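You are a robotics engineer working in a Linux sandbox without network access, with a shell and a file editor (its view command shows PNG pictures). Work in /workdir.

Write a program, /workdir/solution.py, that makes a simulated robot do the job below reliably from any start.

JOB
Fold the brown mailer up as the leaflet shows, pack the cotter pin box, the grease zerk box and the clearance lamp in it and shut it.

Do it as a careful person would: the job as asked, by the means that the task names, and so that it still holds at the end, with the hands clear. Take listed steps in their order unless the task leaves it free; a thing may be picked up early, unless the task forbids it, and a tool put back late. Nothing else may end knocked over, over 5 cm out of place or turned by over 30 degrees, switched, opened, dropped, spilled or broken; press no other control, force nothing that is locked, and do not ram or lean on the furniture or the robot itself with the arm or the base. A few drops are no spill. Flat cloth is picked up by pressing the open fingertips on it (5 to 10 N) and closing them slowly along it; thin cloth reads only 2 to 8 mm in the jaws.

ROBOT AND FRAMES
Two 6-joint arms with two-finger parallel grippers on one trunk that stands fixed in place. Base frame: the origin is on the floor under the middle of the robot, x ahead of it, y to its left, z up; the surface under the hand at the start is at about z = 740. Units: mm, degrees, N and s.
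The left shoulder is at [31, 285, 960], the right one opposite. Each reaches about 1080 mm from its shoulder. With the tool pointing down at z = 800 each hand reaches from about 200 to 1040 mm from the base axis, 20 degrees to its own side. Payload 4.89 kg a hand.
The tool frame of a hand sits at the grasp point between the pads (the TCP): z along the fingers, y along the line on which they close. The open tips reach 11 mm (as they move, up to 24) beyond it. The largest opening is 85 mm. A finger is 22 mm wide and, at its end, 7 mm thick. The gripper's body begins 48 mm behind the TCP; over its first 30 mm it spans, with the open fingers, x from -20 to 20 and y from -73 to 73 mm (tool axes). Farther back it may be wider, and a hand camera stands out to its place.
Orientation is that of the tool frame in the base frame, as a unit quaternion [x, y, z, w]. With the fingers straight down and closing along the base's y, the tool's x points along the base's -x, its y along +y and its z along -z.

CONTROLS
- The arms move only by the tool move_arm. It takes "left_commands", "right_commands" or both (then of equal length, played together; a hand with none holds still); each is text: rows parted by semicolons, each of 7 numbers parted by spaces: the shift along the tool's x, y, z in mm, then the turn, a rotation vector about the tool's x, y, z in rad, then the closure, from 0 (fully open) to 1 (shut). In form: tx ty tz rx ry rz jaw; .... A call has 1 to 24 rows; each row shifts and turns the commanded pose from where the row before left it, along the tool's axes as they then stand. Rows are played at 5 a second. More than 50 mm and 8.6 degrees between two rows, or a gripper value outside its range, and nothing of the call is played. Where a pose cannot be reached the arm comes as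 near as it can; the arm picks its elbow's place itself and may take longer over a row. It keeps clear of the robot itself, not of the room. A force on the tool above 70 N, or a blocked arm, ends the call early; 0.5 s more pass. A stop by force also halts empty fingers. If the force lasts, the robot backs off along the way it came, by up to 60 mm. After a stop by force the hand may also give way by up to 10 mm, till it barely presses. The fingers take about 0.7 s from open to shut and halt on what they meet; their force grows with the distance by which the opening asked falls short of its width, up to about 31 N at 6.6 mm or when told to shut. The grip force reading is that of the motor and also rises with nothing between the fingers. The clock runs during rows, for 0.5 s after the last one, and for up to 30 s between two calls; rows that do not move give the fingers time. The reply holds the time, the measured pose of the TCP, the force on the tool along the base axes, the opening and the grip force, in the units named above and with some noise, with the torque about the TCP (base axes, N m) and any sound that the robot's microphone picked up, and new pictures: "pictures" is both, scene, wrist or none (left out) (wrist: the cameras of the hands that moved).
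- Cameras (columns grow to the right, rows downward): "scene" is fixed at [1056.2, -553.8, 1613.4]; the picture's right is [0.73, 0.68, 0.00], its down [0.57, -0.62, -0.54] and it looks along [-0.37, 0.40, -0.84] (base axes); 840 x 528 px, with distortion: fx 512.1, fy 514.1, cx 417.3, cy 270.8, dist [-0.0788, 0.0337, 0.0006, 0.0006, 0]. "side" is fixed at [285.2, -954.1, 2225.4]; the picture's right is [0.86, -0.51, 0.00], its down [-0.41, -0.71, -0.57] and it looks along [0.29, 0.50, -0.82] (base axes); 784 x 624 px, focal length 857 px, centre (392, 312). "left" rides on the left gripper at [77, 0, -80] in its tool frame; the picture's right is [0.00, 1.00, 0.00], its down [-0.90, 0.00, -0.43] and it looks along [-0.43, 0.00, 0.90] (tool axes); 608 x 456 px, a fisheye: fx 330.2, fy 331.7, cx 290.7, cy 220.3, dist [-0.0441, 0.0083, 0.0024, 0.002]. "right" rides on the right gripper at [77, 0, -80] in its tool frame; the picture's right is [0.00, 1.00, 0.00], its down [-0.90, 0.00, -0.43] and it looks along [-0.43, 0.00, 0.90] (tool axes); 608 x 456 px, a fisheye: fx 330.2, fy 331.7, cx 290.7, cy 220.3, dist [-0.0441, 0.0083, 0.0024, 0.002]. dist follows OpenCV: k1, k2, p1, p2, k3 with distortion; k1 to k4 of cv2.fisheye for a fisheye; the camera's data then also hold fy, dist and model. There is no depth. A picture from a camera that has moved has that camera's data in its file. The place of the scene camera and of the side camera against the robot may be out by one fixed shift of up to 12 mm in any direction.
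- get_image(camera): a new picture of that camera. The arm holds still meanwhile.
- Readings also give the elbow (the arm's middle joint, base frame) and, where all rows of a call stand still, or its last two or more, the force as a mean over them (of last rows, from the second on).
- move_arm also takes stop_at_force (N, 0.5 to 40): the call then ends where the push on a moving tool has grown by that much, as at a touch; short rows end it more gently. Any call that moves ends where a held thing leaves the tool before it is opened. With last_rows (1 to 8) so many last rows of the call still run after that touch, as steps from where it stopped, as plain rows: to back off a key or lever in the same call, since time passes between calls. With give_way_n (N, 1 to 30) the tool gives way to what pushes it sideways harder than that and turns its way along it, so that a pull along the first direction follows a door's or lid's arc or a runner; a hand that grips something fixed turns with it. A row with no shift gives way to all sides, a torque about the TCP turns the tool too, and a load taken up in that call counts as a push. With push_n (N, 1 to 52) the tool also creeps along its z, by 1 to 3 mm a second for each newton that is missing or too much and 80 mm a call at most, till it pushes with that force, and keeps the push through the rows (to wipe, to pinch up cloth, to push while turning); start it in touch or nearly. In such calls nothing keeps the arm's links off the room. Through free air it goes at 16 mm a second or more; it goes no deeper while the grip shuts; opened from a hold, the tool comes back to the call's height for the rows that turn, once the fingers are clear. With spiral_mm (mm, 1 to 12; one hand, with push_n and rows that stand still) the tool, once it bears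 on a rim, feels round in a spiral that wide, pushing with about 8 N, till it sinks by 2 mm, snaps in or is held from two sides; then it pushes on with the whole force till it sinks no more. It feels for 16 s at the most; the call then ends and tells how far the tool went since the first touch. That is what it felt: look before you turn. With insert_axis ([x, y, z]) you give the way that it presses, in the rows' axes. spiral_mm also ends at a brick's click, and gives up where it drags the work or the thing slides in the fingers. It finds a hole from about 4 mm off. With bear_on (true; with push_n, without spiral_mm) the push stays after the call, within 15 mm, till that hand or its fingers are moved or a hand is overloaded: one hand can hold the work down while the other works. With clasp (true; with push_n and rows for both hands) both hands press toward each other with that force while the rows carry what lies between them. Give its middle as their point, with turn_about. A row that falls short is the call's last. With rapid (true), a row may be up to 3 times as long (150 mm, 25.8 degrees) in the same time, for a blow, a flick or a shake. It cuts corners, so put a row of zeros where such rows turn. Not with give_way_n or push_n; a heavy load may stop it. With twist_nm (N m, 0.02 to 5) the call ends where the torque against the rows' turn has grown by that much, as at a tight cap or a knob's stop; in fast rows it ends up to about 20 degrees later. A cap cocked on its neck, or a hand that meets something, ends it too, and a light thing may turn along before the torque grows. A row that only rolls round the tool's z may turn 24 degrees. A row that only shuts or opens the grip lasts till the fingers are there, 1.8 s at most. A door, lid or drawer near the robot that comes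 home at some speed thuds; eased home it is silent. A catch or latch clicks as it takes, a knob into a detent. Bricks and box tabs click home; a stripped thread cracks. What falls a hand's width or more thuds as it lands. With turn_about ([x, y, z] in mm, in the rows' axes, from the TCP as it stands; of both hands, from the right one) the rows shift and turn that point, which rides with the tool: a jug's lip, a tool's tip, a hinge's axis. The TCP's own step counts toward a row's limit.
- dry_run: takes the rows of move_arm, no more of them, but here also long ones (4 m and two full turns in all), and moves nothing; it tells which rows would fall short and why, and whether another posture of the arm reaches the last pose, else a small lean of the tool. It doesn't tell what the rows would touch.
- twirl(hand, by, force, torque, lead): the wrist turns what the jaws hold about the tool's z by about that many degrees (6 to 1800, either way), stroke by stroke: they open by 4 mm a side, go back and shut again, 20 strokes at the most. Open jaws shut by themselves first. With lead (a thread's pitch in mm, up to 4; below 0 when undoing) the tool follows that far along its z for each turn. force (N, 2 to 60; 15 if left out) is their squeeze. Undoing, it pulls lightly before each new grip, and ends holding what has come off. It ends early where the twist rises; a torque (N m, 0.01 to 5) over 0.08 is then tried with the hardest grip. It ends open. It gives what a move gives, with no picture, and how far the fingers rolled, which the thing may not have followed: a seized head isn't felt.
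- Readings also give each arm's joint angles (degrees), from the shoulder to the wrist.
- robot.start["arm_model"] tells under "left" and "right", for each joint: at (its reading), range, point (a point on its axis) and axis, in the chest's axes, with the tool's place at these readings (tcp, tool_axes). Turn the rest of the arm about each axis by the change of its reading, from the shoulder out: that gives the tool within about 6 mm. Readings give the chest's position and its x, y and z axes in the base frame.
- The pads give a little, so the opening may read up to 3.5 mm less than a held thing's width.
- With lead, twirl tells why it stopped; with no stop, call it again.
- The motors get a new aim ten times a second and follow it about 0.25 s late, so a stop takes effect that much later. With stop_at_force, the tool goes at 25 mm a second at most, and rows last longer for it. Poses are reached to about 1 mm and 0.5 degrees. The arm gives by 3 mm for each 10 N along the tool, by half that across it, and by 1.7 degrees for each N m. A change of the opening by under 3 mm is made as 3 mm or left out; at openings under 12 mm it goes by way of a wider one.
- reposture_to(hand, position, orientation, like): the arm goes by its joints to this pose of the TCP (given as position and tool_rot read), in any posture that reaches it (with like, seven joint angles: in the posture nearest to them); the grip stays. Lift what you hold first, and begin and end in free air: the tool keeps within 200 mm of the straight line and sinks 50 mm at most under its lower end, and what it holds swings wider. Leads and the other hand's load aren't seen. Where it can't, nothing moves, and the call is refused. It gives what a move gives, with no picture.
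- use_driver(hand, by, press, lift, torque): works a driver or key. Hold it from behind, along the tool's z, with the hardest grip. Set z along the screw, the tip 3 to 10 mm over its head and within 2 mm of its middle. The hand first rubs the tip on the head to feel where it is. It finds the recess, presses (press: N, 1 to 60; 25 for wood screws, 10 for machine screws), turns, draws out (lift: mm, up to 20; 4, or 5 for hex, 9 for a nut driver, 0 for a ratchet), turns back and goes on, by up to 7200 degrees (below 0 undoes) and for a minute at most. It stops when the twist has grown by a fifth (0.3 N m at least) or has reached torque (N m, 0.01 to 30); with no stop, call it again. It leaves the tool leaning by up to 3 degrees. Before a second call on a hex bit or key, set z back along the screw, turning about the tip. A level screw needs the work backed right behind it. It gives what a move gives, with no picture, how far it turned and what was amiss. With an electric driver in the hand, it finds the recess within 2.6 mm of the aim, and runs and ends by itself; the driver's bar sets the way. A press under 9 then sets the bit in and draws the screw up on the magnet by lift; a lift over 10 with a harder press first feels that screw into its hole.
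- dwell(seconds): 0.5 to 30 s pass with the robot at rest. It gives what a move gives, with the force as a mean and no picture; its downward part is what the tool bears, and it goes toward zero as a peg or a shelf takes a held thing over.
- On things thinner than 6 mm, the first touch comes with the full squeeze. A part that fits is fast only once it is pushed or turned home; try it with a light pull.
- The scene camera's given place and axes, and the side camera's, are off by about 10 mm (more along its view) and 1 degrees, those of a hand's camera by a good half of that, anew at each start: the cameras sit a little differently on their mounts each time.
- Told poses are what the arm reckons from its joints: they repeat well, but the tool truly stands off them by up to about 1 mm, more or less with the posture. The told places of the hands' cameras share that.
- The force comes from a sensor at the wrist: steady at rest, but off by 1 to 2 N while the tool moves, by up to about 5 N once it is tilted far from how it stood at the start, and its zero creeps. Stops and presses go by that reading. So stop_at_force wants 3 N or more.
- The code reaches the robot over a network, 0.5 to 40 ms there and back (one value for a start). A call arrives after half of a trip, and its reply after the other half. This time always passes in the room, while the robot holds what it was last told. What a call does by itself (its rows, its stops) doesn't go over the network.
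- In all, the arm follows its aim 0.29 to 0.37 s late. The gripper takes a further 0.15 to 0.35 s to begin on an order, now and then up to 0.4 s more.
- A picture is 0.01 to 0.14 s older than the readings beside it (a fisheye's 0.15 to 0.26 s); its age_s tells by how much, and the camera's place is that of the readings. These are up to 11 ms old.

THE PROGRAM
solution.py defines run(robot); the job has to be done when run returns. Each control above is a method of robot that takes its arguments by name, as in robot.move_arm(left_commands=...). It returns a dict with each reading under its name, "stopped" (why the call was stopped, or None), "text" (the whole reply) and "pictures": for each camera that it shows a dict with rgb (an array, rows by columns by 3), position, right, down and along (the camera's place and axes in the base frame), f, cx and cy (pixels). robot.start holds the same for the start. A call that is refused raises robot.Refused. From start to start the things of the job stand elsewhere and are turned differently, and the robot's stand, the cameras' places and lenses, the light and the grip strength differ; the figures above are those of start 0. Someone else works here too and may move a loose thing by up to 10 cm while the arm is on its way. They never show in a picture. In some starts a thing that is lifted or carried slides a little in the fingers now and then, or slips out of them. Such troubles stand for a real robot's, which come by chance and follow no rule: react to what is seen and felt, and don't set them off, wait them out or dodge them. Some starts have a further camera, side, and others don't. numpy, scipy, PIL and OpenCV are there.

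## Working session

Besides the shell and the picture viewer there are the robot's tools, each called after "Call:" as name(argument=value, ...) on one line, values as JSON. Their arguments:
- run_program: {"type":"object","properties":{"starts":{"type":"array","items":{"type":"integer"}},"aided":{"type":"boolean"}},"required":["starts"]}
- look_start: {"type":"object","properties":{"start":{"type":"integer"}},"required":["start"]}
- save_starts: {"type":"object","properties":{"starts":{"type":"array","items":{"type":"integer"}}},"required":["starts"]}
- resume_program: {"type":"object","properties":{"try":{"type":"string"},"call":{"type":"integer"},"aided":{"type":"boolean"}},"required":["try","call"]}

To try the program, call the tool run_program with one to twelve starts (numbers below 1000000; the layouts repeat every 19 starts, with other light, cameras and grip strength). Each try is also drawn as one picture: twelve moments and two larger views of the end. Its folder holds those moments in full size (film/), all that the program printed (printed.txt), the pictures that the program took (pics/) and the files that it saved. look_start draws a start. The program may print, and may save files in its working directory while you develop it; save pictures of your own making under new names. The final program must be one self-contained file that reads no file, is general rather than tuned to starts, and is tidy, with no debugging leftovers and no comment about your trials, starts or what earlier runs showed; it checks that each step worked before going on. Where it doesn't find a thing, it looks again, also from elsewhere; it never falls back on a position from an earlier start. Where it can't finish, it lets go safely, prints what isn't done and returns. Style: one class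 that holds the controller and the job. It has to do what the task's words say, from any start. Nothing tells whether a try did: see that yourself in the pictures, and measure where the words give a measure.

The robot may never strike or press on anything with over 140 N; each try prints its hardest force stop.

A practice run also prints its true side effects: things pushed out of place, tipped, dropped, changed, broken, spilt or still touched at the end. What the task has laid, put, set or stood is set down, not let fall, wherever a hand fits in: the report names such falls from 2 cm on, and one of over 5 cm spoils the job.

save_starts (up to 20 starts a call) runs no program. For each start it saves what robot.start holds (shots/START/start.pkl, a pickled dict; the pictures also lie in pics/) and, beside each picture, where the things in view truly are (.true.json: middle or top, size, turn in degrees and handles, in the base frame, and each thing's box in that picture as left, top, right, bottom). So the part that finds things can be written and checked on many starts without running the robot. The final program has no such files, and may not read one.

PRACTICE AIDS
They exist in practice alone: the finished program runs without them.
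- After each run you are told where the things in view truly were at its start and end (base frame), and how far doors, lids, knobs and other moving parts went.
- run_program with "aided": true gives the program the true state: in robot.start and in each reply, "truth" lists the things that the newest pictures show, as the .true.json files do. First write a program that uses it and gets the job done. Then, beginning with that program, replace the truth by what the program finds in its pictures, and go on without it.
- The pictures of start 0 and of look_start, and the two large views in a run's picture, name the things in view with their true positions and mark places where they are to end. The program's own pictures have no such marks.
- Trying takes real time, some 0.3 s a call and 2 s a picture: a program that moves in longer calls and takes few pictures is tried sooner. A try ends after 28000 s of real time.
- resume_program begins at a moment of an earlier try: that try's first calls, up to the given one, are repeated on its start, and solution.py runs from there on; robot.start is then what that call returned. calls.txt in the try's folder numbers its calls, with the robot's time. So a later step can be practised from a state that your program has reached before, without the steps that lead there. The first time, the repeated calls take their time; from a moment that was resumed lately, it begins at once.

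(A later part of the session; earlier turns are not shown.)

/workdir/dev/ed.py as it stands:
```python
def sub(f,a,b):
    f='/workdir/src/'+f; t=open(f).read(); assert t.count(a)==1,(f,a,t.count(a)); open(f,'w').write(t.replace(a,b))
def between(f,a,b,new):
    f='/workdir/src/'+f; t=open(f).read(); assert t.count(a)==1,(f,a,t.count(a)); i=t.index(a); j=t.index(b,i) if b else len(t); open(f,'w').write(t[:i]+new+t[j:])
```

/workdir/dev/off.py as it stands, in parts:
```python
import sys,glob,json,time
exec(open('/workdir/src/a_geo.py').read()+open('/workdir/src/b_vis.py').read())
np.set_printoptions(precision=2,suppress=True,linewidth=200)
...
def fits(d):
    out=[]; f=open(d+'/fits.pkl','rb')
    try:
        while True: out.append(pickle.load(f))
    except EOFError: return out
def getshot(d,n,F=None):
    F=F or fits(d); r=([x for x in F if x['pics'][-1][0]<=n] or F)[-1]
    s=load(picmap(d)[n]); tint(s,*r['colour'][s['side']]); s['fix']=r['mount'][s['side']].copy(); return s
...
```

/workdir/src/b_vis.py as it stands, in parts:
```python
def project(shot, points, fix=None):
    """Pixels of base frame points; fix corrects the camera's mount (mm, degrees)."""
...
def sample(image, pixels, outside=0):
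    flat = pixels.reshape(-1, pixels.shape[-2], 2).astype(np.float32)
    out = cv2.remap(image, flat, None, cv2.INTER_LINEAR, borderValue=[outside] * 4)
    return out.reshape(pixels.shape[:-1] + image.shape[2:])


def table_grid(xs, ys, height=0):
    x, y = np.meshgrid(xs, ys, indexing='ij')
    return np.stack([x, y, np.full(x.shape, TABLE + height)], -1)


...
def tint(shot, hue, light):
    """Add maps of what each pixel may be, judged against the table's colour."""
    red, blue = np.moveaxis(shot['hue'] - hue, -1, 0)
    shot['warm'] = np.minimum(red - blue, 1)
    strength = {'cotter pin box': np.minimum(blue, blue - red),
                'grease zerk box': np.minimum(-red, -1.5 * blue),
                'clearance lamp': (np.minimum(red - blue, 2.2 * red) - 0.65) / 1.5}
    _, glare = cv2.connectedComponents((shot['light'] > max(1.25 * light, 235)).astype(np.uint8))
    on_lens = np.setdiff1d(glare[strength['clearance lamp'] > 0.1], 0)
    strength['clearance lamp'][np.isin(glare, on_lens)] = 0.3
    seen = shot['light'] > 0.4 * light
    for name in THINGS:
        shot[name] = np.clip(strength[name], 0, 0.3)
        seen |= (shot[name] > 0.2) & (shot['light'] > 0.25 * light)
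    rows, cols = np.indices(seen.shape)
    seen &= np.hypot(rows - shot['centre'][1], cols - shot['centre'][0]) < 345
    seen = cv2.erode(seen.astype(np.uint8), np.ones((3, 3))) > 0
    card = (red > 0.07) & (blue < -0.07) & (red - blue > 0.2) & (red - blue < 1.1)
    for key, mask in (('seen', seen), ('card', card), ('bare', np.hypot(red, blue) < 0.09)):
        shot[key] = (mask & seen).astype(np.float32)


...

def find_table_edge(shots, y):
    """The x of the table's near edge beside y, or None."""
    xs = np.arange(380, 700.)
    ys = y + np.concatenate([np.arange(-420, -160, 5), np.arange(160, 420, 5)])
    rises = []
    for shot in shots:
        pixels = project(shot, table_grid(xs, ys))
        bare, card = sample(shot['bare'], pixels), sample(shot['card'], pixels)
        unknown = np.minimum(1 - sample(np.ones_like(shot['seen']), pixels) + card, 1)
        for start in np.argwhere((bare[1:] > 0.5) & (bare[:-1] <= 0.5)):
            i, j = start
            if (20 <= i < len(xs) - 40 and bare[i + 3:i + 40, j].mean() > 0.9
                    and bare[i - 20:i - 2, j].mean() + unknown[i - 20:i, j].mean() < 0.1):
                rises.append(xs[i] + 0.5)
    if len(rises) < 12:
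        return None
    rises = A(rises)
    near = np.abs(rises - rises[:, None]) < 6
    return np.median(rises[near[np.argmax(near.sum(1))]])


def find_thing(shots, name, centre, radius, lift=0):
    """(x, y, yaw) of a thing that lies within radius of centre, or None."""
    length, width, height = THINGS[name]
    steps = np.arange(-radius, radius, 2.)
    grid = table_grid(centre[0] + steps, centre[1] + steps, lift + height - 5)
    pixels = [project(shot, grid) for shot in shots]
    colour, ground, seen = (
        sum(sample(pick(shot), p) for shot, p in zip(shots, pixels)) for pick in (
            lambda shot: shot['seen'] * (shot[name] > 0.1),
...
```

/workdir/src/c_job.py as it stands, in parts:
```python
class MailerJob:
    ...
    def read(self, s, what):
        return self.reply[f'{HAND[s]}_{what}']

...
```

```bash
cd /workdir/dev; python3 - <<'E'
from ed import *
between('b_vis.py','def find_table_edge','def find_thing','''def find_table_edge(shots, y):
    """The x of the table's near edge, from the step in colour to both sides of y; or None."""
    xs = np.arange(400, 700.)
    ys = y + np.concatenate([np.arange(-420, -160, 5), np.arange(160, 420, 5)])
    steps = []
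    for shot in shots:
        pixels = project(shot, table_grid(xs, ys))
        colour = sample(np.dstack([shot['hue'], 0.5 * np.log(shot['light'] + 6)]), pixels, np.nan)
        steps.append(np.linalg.norm(colour[6:] - colour[:-6], axis=-1))
    steps = np.ma.masked_invalid(np.hstack(steps))
    step = np.ma.median(steps, 1).filled(0) * (steps.count(1) > 30)
    if step.max() < 0.03:
        return None
    near = np.abs(xs[3:-3] - xs[3 + np.argmax(step)]) < 9
    return np.average(xs[3:-3], weights=near * np.maximum(step - step.max() / 2, 0))


''')
sub('b_vis.py','(red - blue > 0.2)','(red - blue > 0.27)')
E
cat > /tmp/m3.py <<'E'
import sys; sys.path.insert(0,'/workdir/dev')
from off import *
old={}; exec(open('/tmp/src_036/a_geo.py').read()+open('/tmp/src_036/b_vis.py').read(),old)
for run in sorted(glob.glob('/workdir/runs/03[56]*')+glob.glob('/workdir/runs/043*')):
    F=fits(run); out=[]
    for r in [F[0]]+[r for r in F if len(r['pics'])>4]:
        sh=[getshot(run,n,F) for n,_ in r['pics']]
        for s in sh: s['fix']=r['mount'][s['side']]
        y=0 if r is F[0] else r['true'][0][1] if r['true'][0] is not None else r['before'][0][1]
        out.append('%s %.1f'%(old['find_table_edge'](sh,y),find_table_edge(sh,y)))
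    print(run[-12:],out)
E
python3 /tmp/m3.py
```

```text
/035_start12 ['486.5 489.7', '488.5 492.1']
/036_start14 ['483.5 484.7', '488.5 492.0']
s/036_start3 ['539.5 542.6', '540.5 541.8']
s/036_start7 ['484.5 484.7', '492.5 491.9']
s/043_start0 ['533.5 536.7', '538.5 540.9']
s/043_start1 ['537.5 539.6', '540.5 541.7']
s/043_start2 ['536.5 538.4', '540.5 542.6']
s/043_start5 ['538.5 539.2', '541.5 542.2']
s/043_start6 ['476.0 476.5']
s/043_start9 ['543.5 541.9', '541.5 541.5']
```

```bash
cd /workdir; ls; wc -l src/*.py; cat src/a_geo.py
```

```text
__pycache__
dev
ex.sh
geo.py
last.sh
mk.sh
pics
runs
shots
solution.py
src
start0
v
  224 src/a_geo.py
  270 src/b_vis.py
  424 src/c_job.py
  459 src/d_fold.py
 1377 total
"""Fold a roll-end mailer from its flat blank, pack three small things in it and shut it.

Mailer frame: origin on the table under the middle of the mailer's floor, u to the robot's
right, v toward the lid, w up. A side s is +1 (right) or -1 (left) and names a hand, too.
"""
import re

import cv2
import numpy as np
from scipy.spatial.transform import Rotation

A = np.array
ramp = np.interp
RIGHT, LEFT = 1, -1
HAND = {RIGHT: 'right', LEFT: 'left'}
TABLE = 740.0
CARD = 3.0
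UP = A([0., 0., 1.])
HOME = np.diag([-1., 1., -1.])      # tool pointing down, its camera toward the robot
CAMERA = A([77., 0., -80.])         # hand camera in the tool frame
SHUT_TIP = A([(sx * x, sy * y, z) for x, y, z in ((9, 6, 0), (11, 7, -4), (10, 12, -6))
              for sx in (1, -1) for sy in (1, -1)], float)

REACH = 811                         # shoulder to first wrist joint
SETBACK = 85                        # table's edge to the mailer's middle; the front wall juts out
MIDDLE = A([0., 65.])               # middle of the flat blank
DRAG_SPOTS = [(s * u, v) for s in HAND
              for u, v in ((215, 0), (140, 0), (60, -100), (118, 90), (110, 190), (50, 270))]

# Things to pack: length, width and height; the u of their place, and their tilt on the way in.
THINGS = {'cotter pin box': (75, 48, 17), 'grease zerk box': (70, 44, 17),
          'clearance lamp': (70, 30, 16)}
BERTHS = {'cotter pin box': (-52, -24), 'grease zerk box': (54, 24), 'clearance lamp': (2, 0)}

# Shutting the lid: angles of lid and tuck flap, and how far down the flap the finger bears.
CURL = A([(0, 50, 45), (3, 68, 45), (8, 80, 46), (15, 87, 48), (30, 92, 50), (42, 108, 51),
          (48, 117, 51), (54, 118, 51), (60, 112, 44), (68, 103, 28), (76, 97, 10)], float)


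def both_halves(half):
    return half + [(-u, v) for u, v in reversed(half)]


# Panels of the flat blank: parent, a point of the crease, its axis, outline.
PANELS = {
    'floor': (None, None, None, both_halves([(98.2, -56.5), (98.2, 56.5)])),
    'front': ('floor', (0, -56.5), (-1, 0, 0), both_halves([(94.8, -129.5), (94.8, -56.5)])),
    'back': ('floor', (0, 56.5), (1, 0, 0), both_halves([(94.8, 56.5), (94.8, 129.5)])),
    'lid': ('back', (0, 129.5), (1, 0, 0), both_halves([(86.8, 129.5), (86.8, 239)])),
    'flap': ('lid', (0, 239), (1, 0, 0),
             both_halves([(82, 239), (82, 284), (78, 296), (71, 302), (59, 305.3)])),
}
EAR = [(94.8, 58.5), (144, 59.5), (146.3, 66), (146.3, 110.6), (121.5, 125.3), (94.8, 127)]
SIDE_PANELS = {
    'front ear': ('front', 94.8, [(u, -v) for u, v in EAR]),
    'back ear': ('back', 94.8, EAR),
    'outer': ('floor', 98.2, [(98.2, -57), (171.3, -57), (171.3, 57), (98.2, 57)]),
    'rim': ('outer', 171.3, [(171.3, -53), (178.1, -53), (178.1, 53), (171.3, 53)]),
    'inner': ('rim', 178.1, [(178.1, -53), (248.5, -50), (250, -20), (250, 20), (248.5, 50),
                             (178.1, 53)]),
    'wing': ('lid', 86.8, [(86.8, 130.5), (109, 138), (122, 147), (150, 178), (149.5, 208.5),
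                           (86.8, 232)]),
}
PANELS.update({
    (name, s): ((parent, s) if parent in SIDE_PANELS else parent, (s * crease, 0), (0, -s, 0),
                [(s * u, v) for u, v in outline])
    for name, (parent, crease, outline) in SIDE_PANELS.items() for s in HAND})


def sin(deg):
    return np.sin(np.radians(deg))


def cos(deg):
    return np.cos(np.radians(deg))


def unit(v):
    return A(v, float) / np.linalg.norm(v)


def wrap(deg, period=360):
    return (deg + period / 2) % period - period / 2


def turn(axis, deg):
    return cv2.Rodrigues(unit(axis) * np.radians(deg))[0]


def panel_frame(name, folds):
    """Rotation and shift that take a panel from the flat blank to its folded place."""
    parent, point, axis, _ = PANELS[name]
    if parent is None:
        return np.eye(3), np.zeros(3)
    R, t = panel_frame(parent, folds)
    Q, p = turn(axis, folds.get(name, 0)), A([*point, CARD / 2])
    return R @ Q, t + R @ (p - Q @ p)


def outer_face(name, folds, u, v):
    """A point on a panel's printed face, and that face's normal."""
    R, t = panel_frame(name, folds)
    return t + R @ A([u, v, 0.]), -R[:, 2]


def place(pose):
    """Rotation and origin of a frame that lies on the table at (x, y, yaw)."""
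    return turn(UP, pose[2]), A([pose[0], pose[1], TABLE])


def mailer_solids(pose, folds):
    """Each panel as its lower and upper outline, in the base frame."""
    M, origin = place(pose)
    solids = []
    for name, (_, _, _, outline) in PANELS.items():
        R, t = panel_frame(name, folds)
        faces = A([[(u, v, w) for u, v in outline] for w in (0, CARD)])
        solids.append((faces @ R.T + t) @ M.T + origin)
    return solids


def block(pose, u, v, w=(0, 0), corner=0):
    """A prism with these ranges in the frame at pose, its corners cut back by corner."""
    outline = [(u[0] + corner, v[0]), (u[1] - corner, v[0]), (u[1], v[0] + corner),
               (u[1], v[1] - corner), (u[1] - corner, v[1]), (u[0] + corner, v[1]),
               (u[0], v[1] - corner), (u[0], v[0] + corner)]
    M, origin = place(pose)
    return A([[(*point, h) for point in outline[::1 if corner else 2]] for h in w]) @ M.T + origin


def thing_solid(name, pose, lift=0):
    """The coloured part of a thing at (x, y, yaw); at yaw 0 its length runs along x."""
    length, width, height = THINGS[name]
    if name != 'clearance lamp':
        return block(pose, (-length / 2, length / 2), (-width / 2, width / 2), (lift, lift + height))
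    arc = np.arange(-90, 91, 30)
    lens = []
    for straight, radius, w in ((20, 14, 5.5), (16, 12.5, height)):
        end = np.column_stack([straight + radius * cos(arc), radius * sin(arc), 0 * arc + lift + w])
        lens.append(np.vstack([end, end * (-1, -1, 1)]))
    M, origin = place(pose)
    return A(lens) @ M.T + origin


def moved(pose, point):
    """A point (u, v) of the frame at pose, as (x, y)."""
    return A(pose[:2]) + turn(UP, pose[2])[:2, :2] @ point


# A hand's pose is a tuple: position of the TCP, rotation of the tool, opening.

def tool(z, x):
    z = unit(z)
    x = unit(x - z * (z @ x))
    return np.column_stack([x, np.cross(z, x), z])


def leaning(du=0, dv=0, x=(0, -1, 0)):
    """A tool that points down, its body leaning by du degrees toward +u and dv toward +v."""
    return tool(-A([sin(du) / cos(du), sin(dv) / cos(dv), 1]), x)


def pointing(body):
    """A tool whose body lies this way from its tip, with the camera on top."""
    return tool(-A(body), UP)


def wrist(pitch, side, twist):
    return Rotation.from_euler('YXZ', (pitch, side, twist), degrees=True).as_matrix() @ HOME


def wrist_angles(R):
    return Rotation.from_matrix(R @ HOME).as_euler('YXZ', degrees=True)


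def finger_length(opening):
    """How far the fingertips reach beyond the TCP."""
    return np.sqrt(57.5 ** 2 - (opening / 2 - 5.7) ** 2) - 33.2


def tip(point, R, opening=0):
    """The pose that has the middle of the fingertips at a point."""
    return point - R[:, 2] * finger_length(opening), R, opening


def touch(point, normal, R, gap=0):
    """The pose in which the shut fingers rest against a face."""
    return tip(point + normal * (gap - (SHUT_TIP @ R.T @ normal).min()), R)


def shift(pose, *by):
    return pose[0] + by, pose[1], pose[2]


def backed(pose, mm):
    return shift(pose, *(-mm * pose[1][:, 2]))


def opened(pose, opening):
    return pose[0], pose[1], opening


def placed(frame, pose):
    """A pose given in the frame at (x, y, yaw), in the base frame."""
    M, origin = place(frame)
    return origin + M @ pose[0], M @ pose[1], pose[2]


def aimed(target, R, distance):
    """The pose from which the hand camera sees a point clear of the fingers."""
    return target - R @ (CAMERA + distance * A([-0.2, 0, 0.98])), R, 0


def line(start, end, step=40, angle=8):
    """Poses from start (left out) to end; the wrist's three angles change evenly."""
    first, last = wrist_angles(start[1]), wrist_angles(end[1])
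    count = max(1, int(np.ceil(np.linalg.norm(end[0] - start[0]) / step)))
    while True:
        part = np.linspace(0, 1, count + 1)[:, None]
        turns = Rotation.from_euler('YXZ', first + part * (last - first), degrees=True)
        if np.degrees((turns[:-1].inv() * turns[1:]).magnitude()).max() <= angle:
            points = start[0] + part * (end[0] - start[0])
            return [(p, Q @ HOME, end[2]) for p, Q in zip(points[1:], turns[1:].as_matrix())]
        count += 1
```

```bash
cd /workdir; cat src/b_vis.py
```

```text
def project(shot, points, fix=None):
    """Pixels of base frame points; fix corrects the camera's mount (mm, degrees)."""
    fix = shot['fix'] if fix is None else fix
    axes = shot['axes'] @ cv2.Rodrigues(np.radians(fix[3:]))[0]
    q = (points - shot['position'] - shot['axes'] @ fix[:3]) @ axes
    r = np.hypot(q[..., 0], q[..., 1]) + 1e-9
    t = np.arctan2(r, q[..., 2])
    k = shot['dist']
    g = t * (1 + t ** 2 * (k[0] + t ** 2 * (k[1] + t ** 2 * (k[2] + t ** 2 * k[3])))) / r
    return q[..., :2] * g[..., None] * shot['focal'] + shot['centre']


def sample(image, pixels, outside=0):
    flat = pixels.reshape(-1, pixels.shape[-2], 2).astype(np.float32)
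    out = cv2.remap(image, flat, None, cv2.INTER_LINEAR, borderValue=[outside] * 4)
    return out.reshape(pixels.shape[:-1] + image.shape[2:])


def table_grid(xs, ys, height=0):
    x, y = np.meshgrid(xs, ys, indexing='ij')
    return np.stack([x, y, np.full(x.shape, TABLE + height)], -1)


def make_shot(picture):
    """A hand camera's picture, with its colours as log red/green and log blue/green."""
    rgb = cv2.GaussianBlur(picture['rgb'].astype(np.float32), (0, 0), 0.8)
    log = np.log(rgb + 6)
    return {'position': A(picture['position'], float), 'dist': picture['dist'],
            'axes': np.column_stack([picture[k] for k in ('right', 'down', 'along')]),
            'focal': A([picture['f'], picture['fy']]), 'centre': A([picture['cx'], picture['cy']]),
            'hue': log[..., [0, 2]] - log[..., 1:2], 'light': rgb.max(-1), 'fix': np.zeros(6)}


def table_colour(shot):
    """Hue and brightness of the table: the cooler part of what lies before the robot."""
    pixels = project(shot, table_grid(np.arange(600, 880, 5.), np.arange(-500, 500, 5.)))
    hue, light = sample(shot['hue'], pixels).reshape(-1, 2), sample(shot['light'], pixels).ravel()
    lit = light > 0.5 * np.median(light[light > 0])
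    warmth = hue[:, 0] - hue[:, 1]
    low, high = np.percentile(warmth[lit], (12, 40))
    bare = lit & (warmth >= low) & (warmth <= high)
    return np.median(hue[bare], 0), np.median(light[bare])


def tint(shot, hue, light):
    """Add maps of what each pixel may be, judged against the table's colour."""
    red, blue = np.moveaxis(shot['hue'] - hue, -1, 0)
    shot['warm'] = np.minimum(red - blue, 1)
    strength = {'cotter pin box': np.minimum(blue, blue - red),
                'grease zerk box': np.minimum(-red, -1.5 * blue),
                'clearance lamp': (np.minimum(red - blue, 2.2 * red) - 0.65) / 1.5}
    _, glare = cv2.connectedComponents((shot['light'] > max(1.25 * light, 235)).astype(np.uint8))
    on_lens = np.setdiff1d(glare[strength['clearance lamp'] > 0.1], 0)
    strength['clearance lamp'][np.isin(glare, on_lens)] = 0.3
    seen = shot['light'] > 0.4 * light
    for name in THINGS:
        shot[name] = np.clip(strength[name], 0, 0.3)
        seen |= (shot[name] > 0.2) & (shot['light'] > 0.25 * light)
    rows, cols = np.indices(seen.shape)
    seen &= np.hypot(rows - shot['centre'][1], cols - shot['centre'][0]) < 345
    seen = cv2.erode(seen.astype(np.uint8), np.ones((3, 3))) > 0
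    card = (red > 0.07) & (blue < -0.07) & (red - blue > 0.27) & (red - blue < 1.1)
    for key, mask in (('seen', seen), ('card', card), ('bare', np.hypot(red, blue) < 0.09)):
        shot[key] = (mask & seen).astype(np.float32)


def rim_points(solids, counts):
    """Points along the outlines of prisms; counts gives their number for each side."""
    out = []
    for solid, count in zip(solids, counts):
        side = np.repeat(np.arange(len(count)), count)
        part = np.concatenate([(np.arange(n) + 0.5) / n for n in count])[:, None]
        way = np.roll(solid, -1, 1) - solid
        out.append((solid[:, side] + part * way[:, side]).reshape(-1, 3))
    return np.vstack(out)


def silhouette(shot, solids, zoom=3):
    """Mask of the picture that the prisms cover, zoom times finer than the picture."""
    mask = np.zeros(A(shot['seen'].shape) * zoom, np.uint8)
    part = np.arange(8)[:, None] / 8
    for solid in solids:
        ring = solid[:, :, None] + part * (np.roll(solid, -1, 1) - solid)[:, :, None]
        low, top = np.round(((project(shot, ring.reshape(2, -1, 3)) + 0.5) * zoom - 0.5) * 16)
        walls = np.stack([low, np.roll(low, -1, 0), np.roll(top, -1, 0), top], 1)
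        for polygon in (low, top, *walls):
            cv2.fillPoly(mask, [polygon.astype(np.int32)], 1, shift=4)
    return mask


def find_edges(shot, solids, counts, reach, key):
    """Match the prisms' silhouette with steps in the map shot[key], up to reach pixels off.

    Returns which rim points were matched, their normals, the matches and how many were tried.
    """
    points = rim_points(solids, counts)
    pixels = project(shot, points)
    ahead = rim_points([s + 0.01 * (np.roll(s, -1, 1) - s) for s in solids], counts)
    along = project(shot, ahead) - pixels
    normal = along[:, ::-1] * (1, -1) / (np.linalg.norm(along, axis=1, keepdims=True) + 1e-9)
    mask = silhouette(shot, solids).astype(np.float32)

    def covered(offset):
        return sample(mask, (pixels + offset * normal + 0.5) * 3 - 0.5) > 0.5
    normal = normal * np.where(covered(1), -1, 1)[:, None]
    which = np.flatnonzero(covered(-1) & covered(-3) & ~covered(0.7) & ~covered(2) & ~covered(4))
    if len(which) == 0:
        return which, normal[which], pixels[which], 0
    steps = np.arange(-reach - 2, reach + 2.01, 0.5)
    lines = pixels[which, None] + steps[:, None] * normal[which, None]
    seen = sample(shot['seen'] if key == 'warm' else np.ones_like(shot['seen']), lines) > 0.99
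    value = sample(shot[key], lines)
    drop = (value[:, :-4] - value[:, 4:]) * (seen[:, :-4] & seen[:, 4:])
    best = np.argmax((drop * (1 - 0.4 * np.abs(steps[2:-2]) / (reach + 1)))[:, 2:-2], 1) + 2
    near = np.take_along_axis(drop, best[:, None] + np.arange(-2, 3), 1)
    weight = np.maximum(near - 0.5 * near[:, 2:3], 0) + 1e-9
    offset = steps[2:-2][best] + weight @ np.arange(-1, 1.1, 0.5) / weight.sum(1)
    good = near[:, 2] > 0.06
    tried = np.sum(good | seen[:, np.abs(steps) <= 3].all(1))
    which = which[good]
    return which, normal[which], pixels[which] + offset[good, None] * normal[which], tried


def fit_outline(shots, model, start, spread, key='warm', reaches=(14, 8, 4, 3, 2), mounts=(),
                slack=1.5):
    """Fit the numbers of model(numbers), which gives prisms, to its outline in the shots.

    spread tells how far each number may be off. The mounts of the hands named in mounts are
    fitted, too. Returns the numbers, their doubt, and the share of the outline that matches.
    """
    n = len(start)
    prior = np.concatenate([start, [0], np.zeros(6 * len(mounts))])
    spread = np.concatenate([spread, [1], np.tile([5, 5, 5, 0.7, 0.7, 0.7], len(mounts))])
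    x = prior.copy()
    counts = [np.ceil(np.linalg.norm(np.roll(s[0], -1, 0) - s[0], axis=1) / 4).astype(int)
              for s in model(start)]

    def misses(x, matches):
        points = rim_points(model(x[:n]), counts)
        fixes = {s: x[n + 1 + 6 * i:n + 7 + 6 * i] for i, s in enumerate(mounts)}
        return np.concatenate([
            ((project(shot, points[which], fixes.get(shot['side'])) - found) * normal).sum(1)
            + x[n] for shot, (which, normal, found, _) in zip(shots, matches)])
    for reach in reaches:
        matches = [find_edges(shot, model(x[:n]), counts, reach, key) for shot in shots]
        miss = misses(x, matches)
        slope = np.column_stack([misses(x + 0.1 * e, matches) - miss for e in np.eye(len(x))]) * 10
        step = np.zeros(len(x))
        for scale in (reach / 2, reach / 4, reach / 4):
            weight = 0.25 / (1 + ((miss + slope @ step) / scale) ** 2) ** 2
            stiffness = slope.T * weight @ slope + np.diag(spread ** -2.0)
            step = np.linalg.solve(stiffness, (prior - x) / spread ** 2 - slope.T @ (weight * miss))
        x += step
        for shot in shots:
            if shot['side'] in mounts:
                at = n + 1 + 6 * mounts.index(shot['side'])
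                shot['fix'][:] = x[at:at + 6]
    tried = sum(match[3] for match in matches)
    share = np.sum(np.abs(miss + slope @ step) < slack) / max(tried, 20)
    return x[:n], np.sqrt(np.diag(np.linalg.inv(stiffness)))[:n], share


MAP_STEP = 4.0
MAP_X, MAP_Y = np.arange(250, 1250, MAP_STEP), np.arange(-800, 800, MAP_STEP)


def table_map(shots, key, height=0):
    """Share of the shots that show key at each place of the table; -1 where none sees it."""
    grid = table_grid(MAP_X, MAP_Y, height)
    pixels = [project(shot, grid) for shot in shots]
    seen = sum(sample(shot['seen'], p) for shot, p in zip(shots, pixels))
    hits = sum(sample(shot[key], p) for shot, p in zip(shots, pixels))
    return np.where(seen > 0.5, hits / np.maximum(seen, 0.5), -1).astype(np.float32)


def footprint(solids, corner=(MAP_X[0], MAP_Y[0]), shape=(len(MAP_X), len(MAP_Y))):
    mask = np.zeros(shape, np.uint8)
    for solid in solids:
        cells = ((solid.reshape(-1, 3)[:, :2] - corner) / MAP_STEP)[:, ::-1]
        cv2.fillConvexPoly(mask, cv2.convexHull(np.round(cells * 16).astype(np.int32)), 1, shift=4)
    return mask


def grow(mask, mm):
    return cv2.distanceTransform((mask == 0).astype(np.uint8), cv2.DIST_L2, 5) * MAP_STEP <= mm


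def largest_blob(mask):
    _, labels, stats, _ = cv2.connectedComponentsWithStats(mask.astype(np.uint8))
    return labels == 1 + np.argmax(stats[1:, 4]) if len(stats) > 1 else labels < 0


def search_mailer(shots, folds, centres, yaws):
    """Of the poses with these centres and yaws, the one whose panels best cover card."""
    points = np.vstack([solid[1] for solid in mailer_solids((0, 0, 0), folds)])
    fields = []
    for shot in shots:
        away = cv2.distanceTransform((shot['card'] == 0).astype(np.uint8), cv2.DIST_L2, 3)
        fields.append(np.minimum(away, np.where(shot['seen'] > 0, 25, 8)).astype(np.float32))
    shifts = np.column_stack([centres, np.zeros(len(centres))])[:, None]
    cost = A([sum(sample(field, project(shot, points @ turn(UP, yaw).T + shifts), 8).mean(1)
                  for shot, field in zip(shots, fields)) for yaw in yaws])
    i, j = np.unravel_index(np.argmin(cost), cost.shape)
    return A([*centres[j], yaws[i]])


def scan_fold(shots, pose, folds, name):
    """The angle of one panel at which the mailer's shape best covers card."""
    def agreement(angle):
        solids = mailer_solids(pose, {**folds, name: angle})
        return sum(np.sum(silhouette(shot, solids, 1) * (2 * shot['card'] - shot['seen']))
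                   for shot in shots) - 6 * abs(angle - folds.get(name, 0))
    return max([folds.get(name, 0), *range(-10, 111, 10)], key=agreement)


def around(centre, radius, step):
    """A square grid of places round (x, y)."""
    steps = np.arange(-radius, radius + 1, step)
    return table_grid(centre[0] + steps, centre[1] + steps)[..., :2].reshape(-1, 2)


def find_table_edge(shots, y):
    """The x of the table's near edge, from the step in colour to both sides of y; or None."""
    xs = np.arange(400, 700.)
    ys = y + np.concatenate([np.arange(-420, -160, 5), np.arange(160, 420, 5)])
    steps = []
    for shot in shots:
        pixels = project(shot, table_grid(xs, ys))
        colour = sample(np.dstack([shot['hue'], 0.5 * np.log(shot['light'] + 6)]), pixels, np.nan)
        steps.append(np.linalg.norm(colour[6:] - colour[:-6], axis=-1))
    steps = np.ma.masked_invalid(np.hstack(steps))
    step = np.ma.median(steps, 1).filled(0) * (steps.count(1) > 30)
    if step.max() < 0.03:
        return None
    near = np.abs(xs[3:-3] - xs[3 + np.argmax(step)]) < 9
    return np.average(xs[3:-3], weights=near * np.maximum(step - step.max() / 2, 0))


def find_thing(shots, name, centre, radius, lift=0):
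    """(x, y, yaw) of a thing that lies within radius of centre, or None."""
    length, width, height = THINGS[name]
    steps = np.arange(-radius, radius, 2.)
    grid = table_grid(centre[0] + steps, centre[1] + steps, lift + height - 5)
    pixels = [project(shot, grid) for shot in shots]
    colour, ground, seen = (
        sum(sample(pick(shot), p) for shot, p in zip(shots, pixels)) for pick in (
            lambda shot: shot['seen'] * (shot[name] > 0.1),
            lambda shot: shot['bare'] + shot['card'], lambda shot: shot['seen']))
    mask = cv2.morphologyEx((colour > 0.4 * np.maximum(seen, 1)).astype(np.uint8),
                            cv2.MORPH_CLOSE, np.ones((15, 15)))
    count, labels, stats, _ = cv2.connectedComponentsWithStats(mask)
    best = (0.35, None)
    for label in range(1, count):
        if not 0.25 < 4 * stats[label, 4] / (length * width) < 3:
            continue
        blob = (labels == label).astype(np.uint8)
        ring = cv2.dilate(blob, np.ones((25, 25))) > cv2.dilate(blob, np.ones((13, 13)))
        if not lift and ground[ring].sum() < 0.4 * seen[ring].sum():
            continue
        middle, _, yaw = cv2.minAreaRect(grid[blob > 0][:, :2].astype(np.float32))
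        zoom = max(1, 330 / np.linalg.norm(shots[0]['position'] - (*middle, TABLE + lift)))
        for start in ((*middle, yaw), (*middle, yaw + 90)):
            pose, _, share = fit_outline(shots, lambda x: [thing_solid(name, x, lift)], A(start),
                                         (10, 10, 15), name, np.ceil(zoom * A([10, 6, 4, 3])),
                                         slack=2.2 * zoom)
            if share > best[0]:
                best = (share, A([*pose[:2], wrap(pose[2], 180)]))
    return best[1]
```

```bash
cd /workdir; cat src/c_job.py
```

```text
class MailerJob:
    """Drives the two arms and takes the mailer through the steps of its leaflet."""

    def __init__(self, robot):
        self.robot = robot
        self.reply = robot.start
        self.aim = {}                                   # each hand's commanded pose
        self.mount = {s: np.zeros(6) for s in HAND}     # error of each hand camera's mount
        self.colour = {}                                # the table as each camera sees it
        self.edge = self.leaflet = None                 # x of the table's edge, of the leaflet
        self.pose = self.goal = None                    # the mailer's x, y and yaw
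        self.folds = {}                                 # each panel's angle
        self.things = {}                                # each thing's x, y and yaw
        self.carrier = None                             # the hand that holds a thing
        self.clicked = False                            # whether tabs were heard to go home
        for s in HAND:
            self.sync(s, self.read(s, 'grip_width'))

    # Motion

    def read(self, s, what):
        return self.reply[f'{HAND[s]}_{what}']

    def measured(self, s):
        return A(self.read(s, 'position')), Rotation.from_quat(self.read(s, 'tool_rot')).as_matrix()

    def sync(self, s, opening=None):
        self.aim[s] = (*self.measured(s), self.aim[s][2] if opening is None else opening)

    def here(self, s):
        """A hand's commanded pose in the mailer frame."""
        M, origin = place(self.pose)
        return M.T @ (self.aim[s][0] - origin), M.T @ self.aim[s][1], self.aim[s][2]

    def reaches(self, s, pose):
        model = self.robot.start['arm_model'][HAND[s]]
        shoulder = A(self.robot.start['chest position']) + model['point'][0]
        arm = pose[0] - 242 * pose[1][:, 2] - shoulder
        heading = np.arctan2(arm[1], arm[0]) - s * np.arcsin(134 / max(np.hypot(*arm[:2]), 134))
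        across = A([-np.sin(heading), np.cos(heading), 0])
        arm += 100 * unit(np.cross(across, pose[1][:, 2])) - s * 134 * across
        return np.linalg.norm(arm) < REACH

    def rows(self, s, path):
        text = []
        for (p, R, _), (q, Q, opening) in zip([self.aim[s]] + path, path):
            row = (*R.T @ (q - p), *Rotation.from_matrix(R.T @ Q).as_rotvec(),
                   np.clip(1 - opening / 85, 0, 1))
            text.append(' '.join(f'{number:.5f}' for number in row))
        return '; '.join(text)

    def play(self, paths, **options):
        """Play each hand's list of poses. Returns whether the call ended early."""
        for s, path in paths.items():
            if not all(self.reaches(s, pose) for pose in path):
                raise RuntimeError(f'a place is out of reach of the {HAND[s]} hand')
        restarts = 0
        while any(paths.values()):
            paths = {s: line(self.aim[s], path[0], 48, 8.4) + path[1:] for s, path in paths.items()}
            count = max(map(len, paths.values()))
            paths = {s: path + path[-1:] * (count - len(path)) for s, path in paths.items()}
            self.reply = self.robot.move_arm(**options, **{
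                f'{HAND[s]}_commands': self.rows(s, path[:24]) for s, path in paths.items()})
            self.clicked |= bool(re.search('heard:.*click', self.reply['text']))
            stopped = self.reply['stopped']
            row = re.search(r'row (\d+)', stopped or '')
            done = int(row[1]) if row else min(count, 24)
            for s, path in paths.items():
                self.aim[s] = path[done - 1]
                position, R = self.measured(s)
                lost = (np.linalg.norm(position - self.aim[s][0]) > 30
                        or np.trace(R.T @ self.aim[s][1]) < 1 + 2 * cos(12))
                if stopped or lost or 'push_n' in options:
                    self.sync(s)
                if lost and not stopped:
                    raise RuntimeError(f'the {HAND[s]} arm does not follow its orders')
            if stopped and 'left the tool' in stopped and not self.carrier and restarts < 8:
                restarts += 1       # card that springs off a finger reads as a lost load
                done = min(done, count - 1)
            elif stopped and ('left the tool' in stopped or 'force on the tool changed' in stopped):
                return True
            elif stopped:
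                raise RuntimeError(f'the arm was {stopped}')
            paths = {s: path[done:] for s, path in paths.items()}
        return False

    def move(self, ways, step=40, **options):
        """Move hands through their lists of base frame poses, on straight lines."""
        return self.play({
            s: [pose for leg in zip([self.aim[s], *way], way) for pose in line(*leg, step)]
            for s, way in ways.items()}, **options)

    def go(self, s, *way, **options):
        """Move a hand through poses of the mailer frame."""
        return self.move({s: [placed(self.pose, pose) for pose in way]}, **options)

    def sweep(self, s, pose_at, start, end, step=6, rest=2):
        """Move a hand along a curve of poses of the mailer frame."""
        count = int(np.ceil(abs(end - start) / step))
        values = [*np.linspace(start, end, count + 1)[1:]] + [end] * rest
        self.play({s: [placed(self.pose, pose_at(value)) for value in values]})

    def grip(self, s, opening):
        self.play({s: [opened(self.aim[s], opening)] * 3})
        return self.read(s, 'grip_width')

    def wait(self, seconds):
        self.reply = self.robot.dwell(seconds=seconds)

    def hold_down(self, s, u, v, R, force):
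        """Press the blank on the table and keep pressing."""
        self.go(s, tip((u, v, 55), R), tip((u, v, 20), R))
        if not self.go(s, tip((u, v, -5), R), step=2, stop_at_force=6):
            raise RuntimeError('the finger finds nothing to hold down')
        self.play({s: [self.aim[s]] * 6}, push_n=force, bear_on=True,
                  insert_axis=list(-self.aim[s][1].T @ UP))

    def let_up(self, s):
        self.go(s, shift(self.here(s), 0, 0, 45), step=15)
        self.wait(0.5)
        self.sync(s)

    def park(self, *sides, frame=None, v=-45):
        """Bring hands, each beside the mailer, to where their cameras see all of it."""
        frame = self.pose if frame is None else frame
        self.move({s: [placed(frame, tip((s * 215, v, 255), leaning(25 * s, (v + 45) / 4)))]
                   for s in sides})

    # Seeing

    def look(self, *sides):
        self.wait(0.5)
        shots = []
        for s in sides:
            self.sync(s)
            shot = make_shot(self.robot.get_image(camera=HAND[s])['pictures'][HAND[s]])
            shot.update(side=s, fix=self.mount[s])
            if s not in self.colour:
                self.colour[s] = table_colour(shot)
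            tint(shot, *self.colour[s])
            shots.append(shot)
        return shots

    def overview(self, x=690, y=240):
        """Pictures of the whole table, from high up."""
        self.move({s: [shift(self.aim[s], 0, 0, max(TABLE + 300 - self.aim[s][0][2], 0)),
                       (A([x, -s * y, TABLE + 450]), wrist(5, 0, 0), 0)] for s in HAND})
        return self.look(*HAND)

    def fit_mailer(self, shots, free=(), mounts=(), rough=False):
        """Fit the mailer's pose and the angles of the free panels; tell whether it matches."""
        folds = dict(self.folds)
        for name in free:
            folds[name] = scan_fold(shots, self.pose, folds, name)

        def model(x):
            return mailer_solids(x, {**folds, **dict(zip(free, x[3:]))})
        start = A([*self.pose, *(folds[name] for name in free)])
        x, _, share = fit_outline(shots, model, start, [30, 30, 10] + [8] * len(free), 'warm',
                                  (22, 14, 8, 4, 3, 2)[0 if rough else 1:], mounts)
        if share > 0.55:
            self.pose = x[:3]
            self.folds.update(zip(free, x[3:]))
        return share > 0.55

    def locate(self, shots, free=(), mounts=()):
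        """Find the mailer near where it was, or else farther off."""
        if self.pose is not None and self.fit_mailer(shots, free, mounts, rough=not self.folds):
            return True
        before = self.pose
        if self.folds:
            centre, yaws = before, before[2] + np.arange(-42, 43, 6)
        else:
            card = largest_blob(table_map(shots, 'card') > 0.5)
            if not card.any():
                return False
            centre, yaws = table_grid(MAP_X, MAP_Y)[card].mean(0), np.arange(-270, 90, 6)
        self.pose = search_mailer(shots, self.folds, around(centre, 120, 12), yaws)
        if self.fit_mailer(shots, free, mounts, rough=True):
            return True
        self.pose = before
        return False

    def inspect(self, *sides, free=(), **where):
        """Look at the mailer with these hands, from a second place if need be."""
        self.park(*sides, **where)
        if self.locate(self.look(*sides), free):
            return
        self.move({s: [shift(self.aim[s], -40, -s * 40, 90)] for s in sides})
        self.expect(self.locate(self.look(*sides), free), 'the mailer does not look as it should')

    @staticmethod
    def expect(holds, otherwise):
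        if not holds:
            raise RuntimeError(otherwise)

    def persist(self, action, least):
        """Repeat an action, which ends with a look, till each panel shows its least angle."""
        for _ in range(3):
            action()
            short = [name for name, angle in least.items() if self.folds[name] < angle]
            if not short:
                return
        name = short[0] if isinstance(short[0], str) else f'{HAND[short[0][1]]} {short[0][0]}'
        raise RuntimeError(f'the {name} panel does not stay folded')

    def survey(self):
        """Find the blank, the table's edge and the things. Returns the map of free places."""
        for x, y in ((690, 240), (620, 330), (740, 170)):
            shots = self.overview(x, y)
            if not self.locate(shots, mounts=tuple(HAND)):
                continue
            self.edge = find_table_edge(shots, 0)
            self.things = {name: find_thing(shots, name, (750, 0), 720) for name in THINGS}
            if self.edge and all(pose is not None for pose in self.things.values()):
                break
        else:
            raise RuntimeError('the blank, the table edge or a thing to pack is not in sight')
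        solids = [thing_solid(*thing) for thing in self.things.items()]
        free = grow(footprint(solids + mailer_solids(self.pose, {})), 24)
        free = ~grow(~grow(free | (table_map(shots, 'bare') > 0.45), 8), 8)
        x, y = np.meshgrid(MAP_X, MAP_Y, indexing='ij')
        taken = grow(~grow(free, 12), 12) & (x > self.edge + 330) & (np.abs(y) < 330)
        self.leaflet = x[taken].min(initial=MAP_X[-1])
        return free

    def calibrate(self):
        """Find how the hand cameras truly sit, from views of the flat blank."""
        self.park(*HAND)
        shots = self.look(*HAND)
        target = A([*moved(self.pose, (0, 60)), TABLE])
        for s in HAND:
            self.go(-s, tip((-s * 340, -45, 270), leaning(-25 * s, 0)))
            for angles, distance in (((-8, 4 * s, 75 * s), 400), ((0, 18 * s, 0), 320),
                                     ((-10, -5 * s, -75 * s), 380)):
                self.move({s: [aimed(target, wrist(*angles), distance)]})
                shots += self.look(s)
            self.park(s)
        if not self.locate(shots, mounts=tuple(HAND)):
            raise RuntimeError('the blank does not look as it should')
        self.edge = find_table_edge(shots, self.pose[1]) or self.edge

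    # Picking and placing

    def grasp_pose(self, name, pose, lift=0, tilt=0):
        """The hand's pose on a thing: across its width, leaning clear of the upright lid.

        With tilt, the thing stands on one of its lower edges.
        """
        width = THINGS[name][1]
        p, R, _ = tip((0, 0, 7 if BERTHS[name][1] else 5), leaning(0, -12), width)
        Q, edge = turn((0, -1, 0), tilt), A([-np.sign(tilt) * width / 2, 0, 0])
        return placed((*pose[:2], pose[2] - 90), (edge + Q @ (p - edge) + lift * UP, Q @ R, width))

    def spot(self, s, name, radius, lift=0):
        """Look for a thing near its last place. Returns how far off it is, or None."""
        old = self.things[name]
        new = find_thing(self.look(s), name, old, radius, lift)
        if new is None:
            return None
        yaw = old[2] + wrap(new[2] - old[2], 180)
        self.things[name] = A([*new[:2], yaw if abs(yaw) < 115 else new[2]])
        return np.linalg.norm(new[:2] - old[:2]) + 0.5 * abs(self.things[name][2] - old[2])

    def pick(self, s, name, lift=0):
        """Take a thing that lies lift above the table; follow it if it is moved meanwhile."""
        width = THINGS[name][1]

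        def above(height):
            return opened(self.grasp_pose(name, self.things[name], lift + height), width + 26)
        for _ in range(8):
            self.move({s: [above(85)]})
            off = self.spot(s, name, 170, lift)
            if off is None:
                self.move({s: [shift(above(270), -60, 0, 0)]})
                if self.spot(s, name, 330, lift) is None:
                    break
            if off is None or off > 20:
                continue
            self.move({s: [above(45)]})
            if not self.move({s: [above(0)]}, step=5, stop_at_force=6):
                off = self.spot(s, name, 90, lift)
                if off is not None and off < 12:
                    self.move({s: [above(0)]})
                    held = self.grip(s, width - 4.5)
                    if abs(held - width + 2) < 3.5 and self.read(s, 'finger_force') > 4:
                        self.carrier = s
                        return
                    self.grip(s, width + 26)
            self.move({s: [shift(self.aim[s], 0, 0, 60)]})
        raise RuntimeError(f'the {name} cannot be picked up')

    def carry(self, name, *way):
        """Move the held thing through base frame poses. Returns whether it is still held."""
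        s = self.carrier
        slipped = self.move({s: [opened(pose, self.aim[s][2]) for pose in way]}, step=30)
        if slipped or self.read(s, 'finger_force') < 2.5:
            self.carrier = None
        return self.carrier is not None

    def lower(self, name, pose, lift=0, tilt=0):
        """Lower the held thing till it rests. Returns how far above lift that is."""
        s = self.carrier
        end = opened(self.grasp_pose(name, pose, lift - 3, tilt), self.aim[s][2])
        self.move({s: [end]}, step=2, stop_at_force=3)
        self.things[name] = A(pose, float)
        return self.aim[s][0][2] - end[0][2] - 3

    def release(self, name):
        s, self.carrier = self.carrier, None
        self.grip(s, THINGS[name][1] + 5)
        self.move({s: [shift(self.aim[s], 0, 0, 30)]})

    # Laying the blank square at the table's edge

    def next_stop(self, pose, goal):
        """Where one stroke is to take the blank: it turns only where it has room to."""
        middle, end = moved(pose, MIDDLE), moved(goal, MIDDLE)
        angle = wrap(goal[2] - pose[2])
        if abs(angle) > 25:
            end[0] = np.clip(self.leaflet - 295, end[0] - 40, end[0])
            angle = 0 if middle[0] - end[0] > 25 else np.clip(angle, -36, 36)
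        way = end - middle
        way *= min(1, 170 / (np.linalg.norm(way) + 1e-9))
        yaw = pose[2] + angle
        return A([*moved((*middle + way, yaw), -MIDDLE), yaw])

    def between(self, start, end, part):
        """The blank's pose part of the way through a stroke."""
        middle = (1 - part) * moved(start, MIDDLE) + part * moved(end, MIDDLE)
        yaw = start[2] + part * (end[2] - start[2])
        return A([*moved((*middle, yaw), -MIDDLE), yaw])

    def room_needed(self, goal):
        """Map of where the blank sweeps on its way to goal, and where the hands will work."""
        poses = [self.pose]
        for _ in range(8):
            end = self.next_stop(poses[-1], goal)
            poses += [self.between(poses[-1], end, part) for part in (0.25, 0.5, 0.75, 1)]
        lanes = [block(goal, (-305, 305), (-45, -5)), block(goal, (0, 160), (160, 290)),
                 block(goal, (-255, 255), (-20, 160), corner=50)]
        return grow(footprint([solid for pose in poses for solid in mailer_solids(pose, {})]
                              + lanes), 14)

    def in_the_way(self, room):
        return [name for name, pose in self.things.items()
                if (room & (footprint([thing_solid(name, pose)]) > 0)).any()]

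    def make_room(self):
        """Choose where to fold the mailer, and put things that lie in the way aside."""
        free = self.survey()
        goals = [A([self.edge + SETBACK, y, -90]) for y in range(-70, 51, 20)]
        goal = min(goals, key=lambda goal: abs(goal[1] - self.pose[1])
                   + 300 * len(self.in_the_way(self.room_needed(goal))))
        for _ in range(4):
            goal[0] = self.edge + SETBACK
            room = self.room_needed(goal)
            names = self.in_the_way(room)
            if not names:
                return goal
            for name in names:
                self.put_aside(name, free & ~room, RIGHT if self.things[name][1] < goal[1] else LEFT)
            free = self.survey()
        raise RuntimeError('there is no room to fold the mailer')

    def put_aside(self, name, free, s):
        others = [thing_solid(*thing) for thing in self.things.items() if thing[0] != name]
        places = table_grid(MAP_X, MAP_Y)[~grow(~free | grow(footprint(others), 25), 58)][:, :2]
        places = places[(places[:, 0] < 850) & (-s * places[:, 1] > 150)]
        if len(places) == 0:
            raise RuntimeError(f'there is no place to put the {name} aside')
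        pose = (*places[np.argmin(np.linalg.norm(places - self.things[name][:2], axis=1))], 0)
        self.move({-s: [(A([600, s * 330, TABLE + 400]), HOME, 0)]})
        self.pick(s, name)
        if self.carry(name, shift(self.aim[s], 0, 0, 19), self.grasp_pose(name, pose, 19)):
            self.lower(name, pose)
            self.release(name)
        self.move({s: [shift(self.aim[s], 0, 0, 100)]})

    def drag(self, end):
        """Slide the blank to a pose with a finger of each hand pressed on it."""
        middles = moved(end, MIDDLE) - moved(self.pose, MIDDLE)
        angle = end[2] - self.pose[2]
        count = int(max(np.linalg.norm(middles) / 18, abs(angle) / 3.5, 4))
        poses = [self.between(self.pose, end, part) for part in np.linspace(0, 1.1, count + 1)]
        tracks = [A([moved(pose, spot) for pose in poses]) for spot in DRAG_SPOTS]
        tracks = [track for track in tracks if track[:, 0].min() > self.edge + 25]
        pairs = [(right, left) for right in tracks for left in tracks
                 if (left[:, 1] - right[:, 1]).min() > 170 and max(*left[:, 0], *right[:, 0]) < 920
                 and right[:, 1].max() < 120 and left[:, 1].min() > -120]
        if not pairs:
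            raise RuntimeError('the fingers find no two places to slide the blank by')
        pair = max(pairs, key=lambda pair: np.linalg.norm(pair[0][0] - pair[1][0]) - np.linalg.norm(
            (pair[0][0] + pair[1][0]) / 2 - moved(self.pose, MIDDLE)))
        twists = [turn(UP, pose[2] - self.pose[2] - angle / 2) @ HOME for pose in poses]
        paths = {s: [tip(A([*point, TABLE + CARD - 3]), R) for point, R in zip(track, twists)]
                 for s, track in zip((RIGHT, LEFT), pair)}
        self.move({s: [shift(path[0], 0, 0, 60), shift(path[0], 0, 0, 10)]
                   for s, path in paths.items()})
        self.play({s: line(self.aim[s], path[0], 3.5) + path + path[-1:]
                   for s, path in paths.items()})
        self.move({s: [shift(self.aim[s], 0, 0, 50)] for s in HAND})

    def slide_to(self, goal):
        for _ in range(16):
            off = np.abs([*(self.pose - goal)[:2], wrap(self.pose[2] - goal[2])])
            if (off < (6, 25, 2.5)).all():
                self.pose[2] = wrap(self.pose[2])
                return
            end = self.next_stop(self.pose, goal)
            way = moved(end, MIDDLE) - moved(self.pose, MIDDLE)
            end[:2] += 2.5 * way / max(np.linalg.norm(way), 5)      # the fingers flex
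            self.drag(end)
            self.inspect(*HAND, frame=goal)
        raise RuntimeError('the blank does not slide into place')

    def lay_out(self):
        """Bring the blank square to the robot, its front wall jutting over the table's edge."""
        self.goal = self.make_room()
        self.slide_to(self.goal)
        self.calibrate()
        self.goal[0] = self.edge + SETBACK
```

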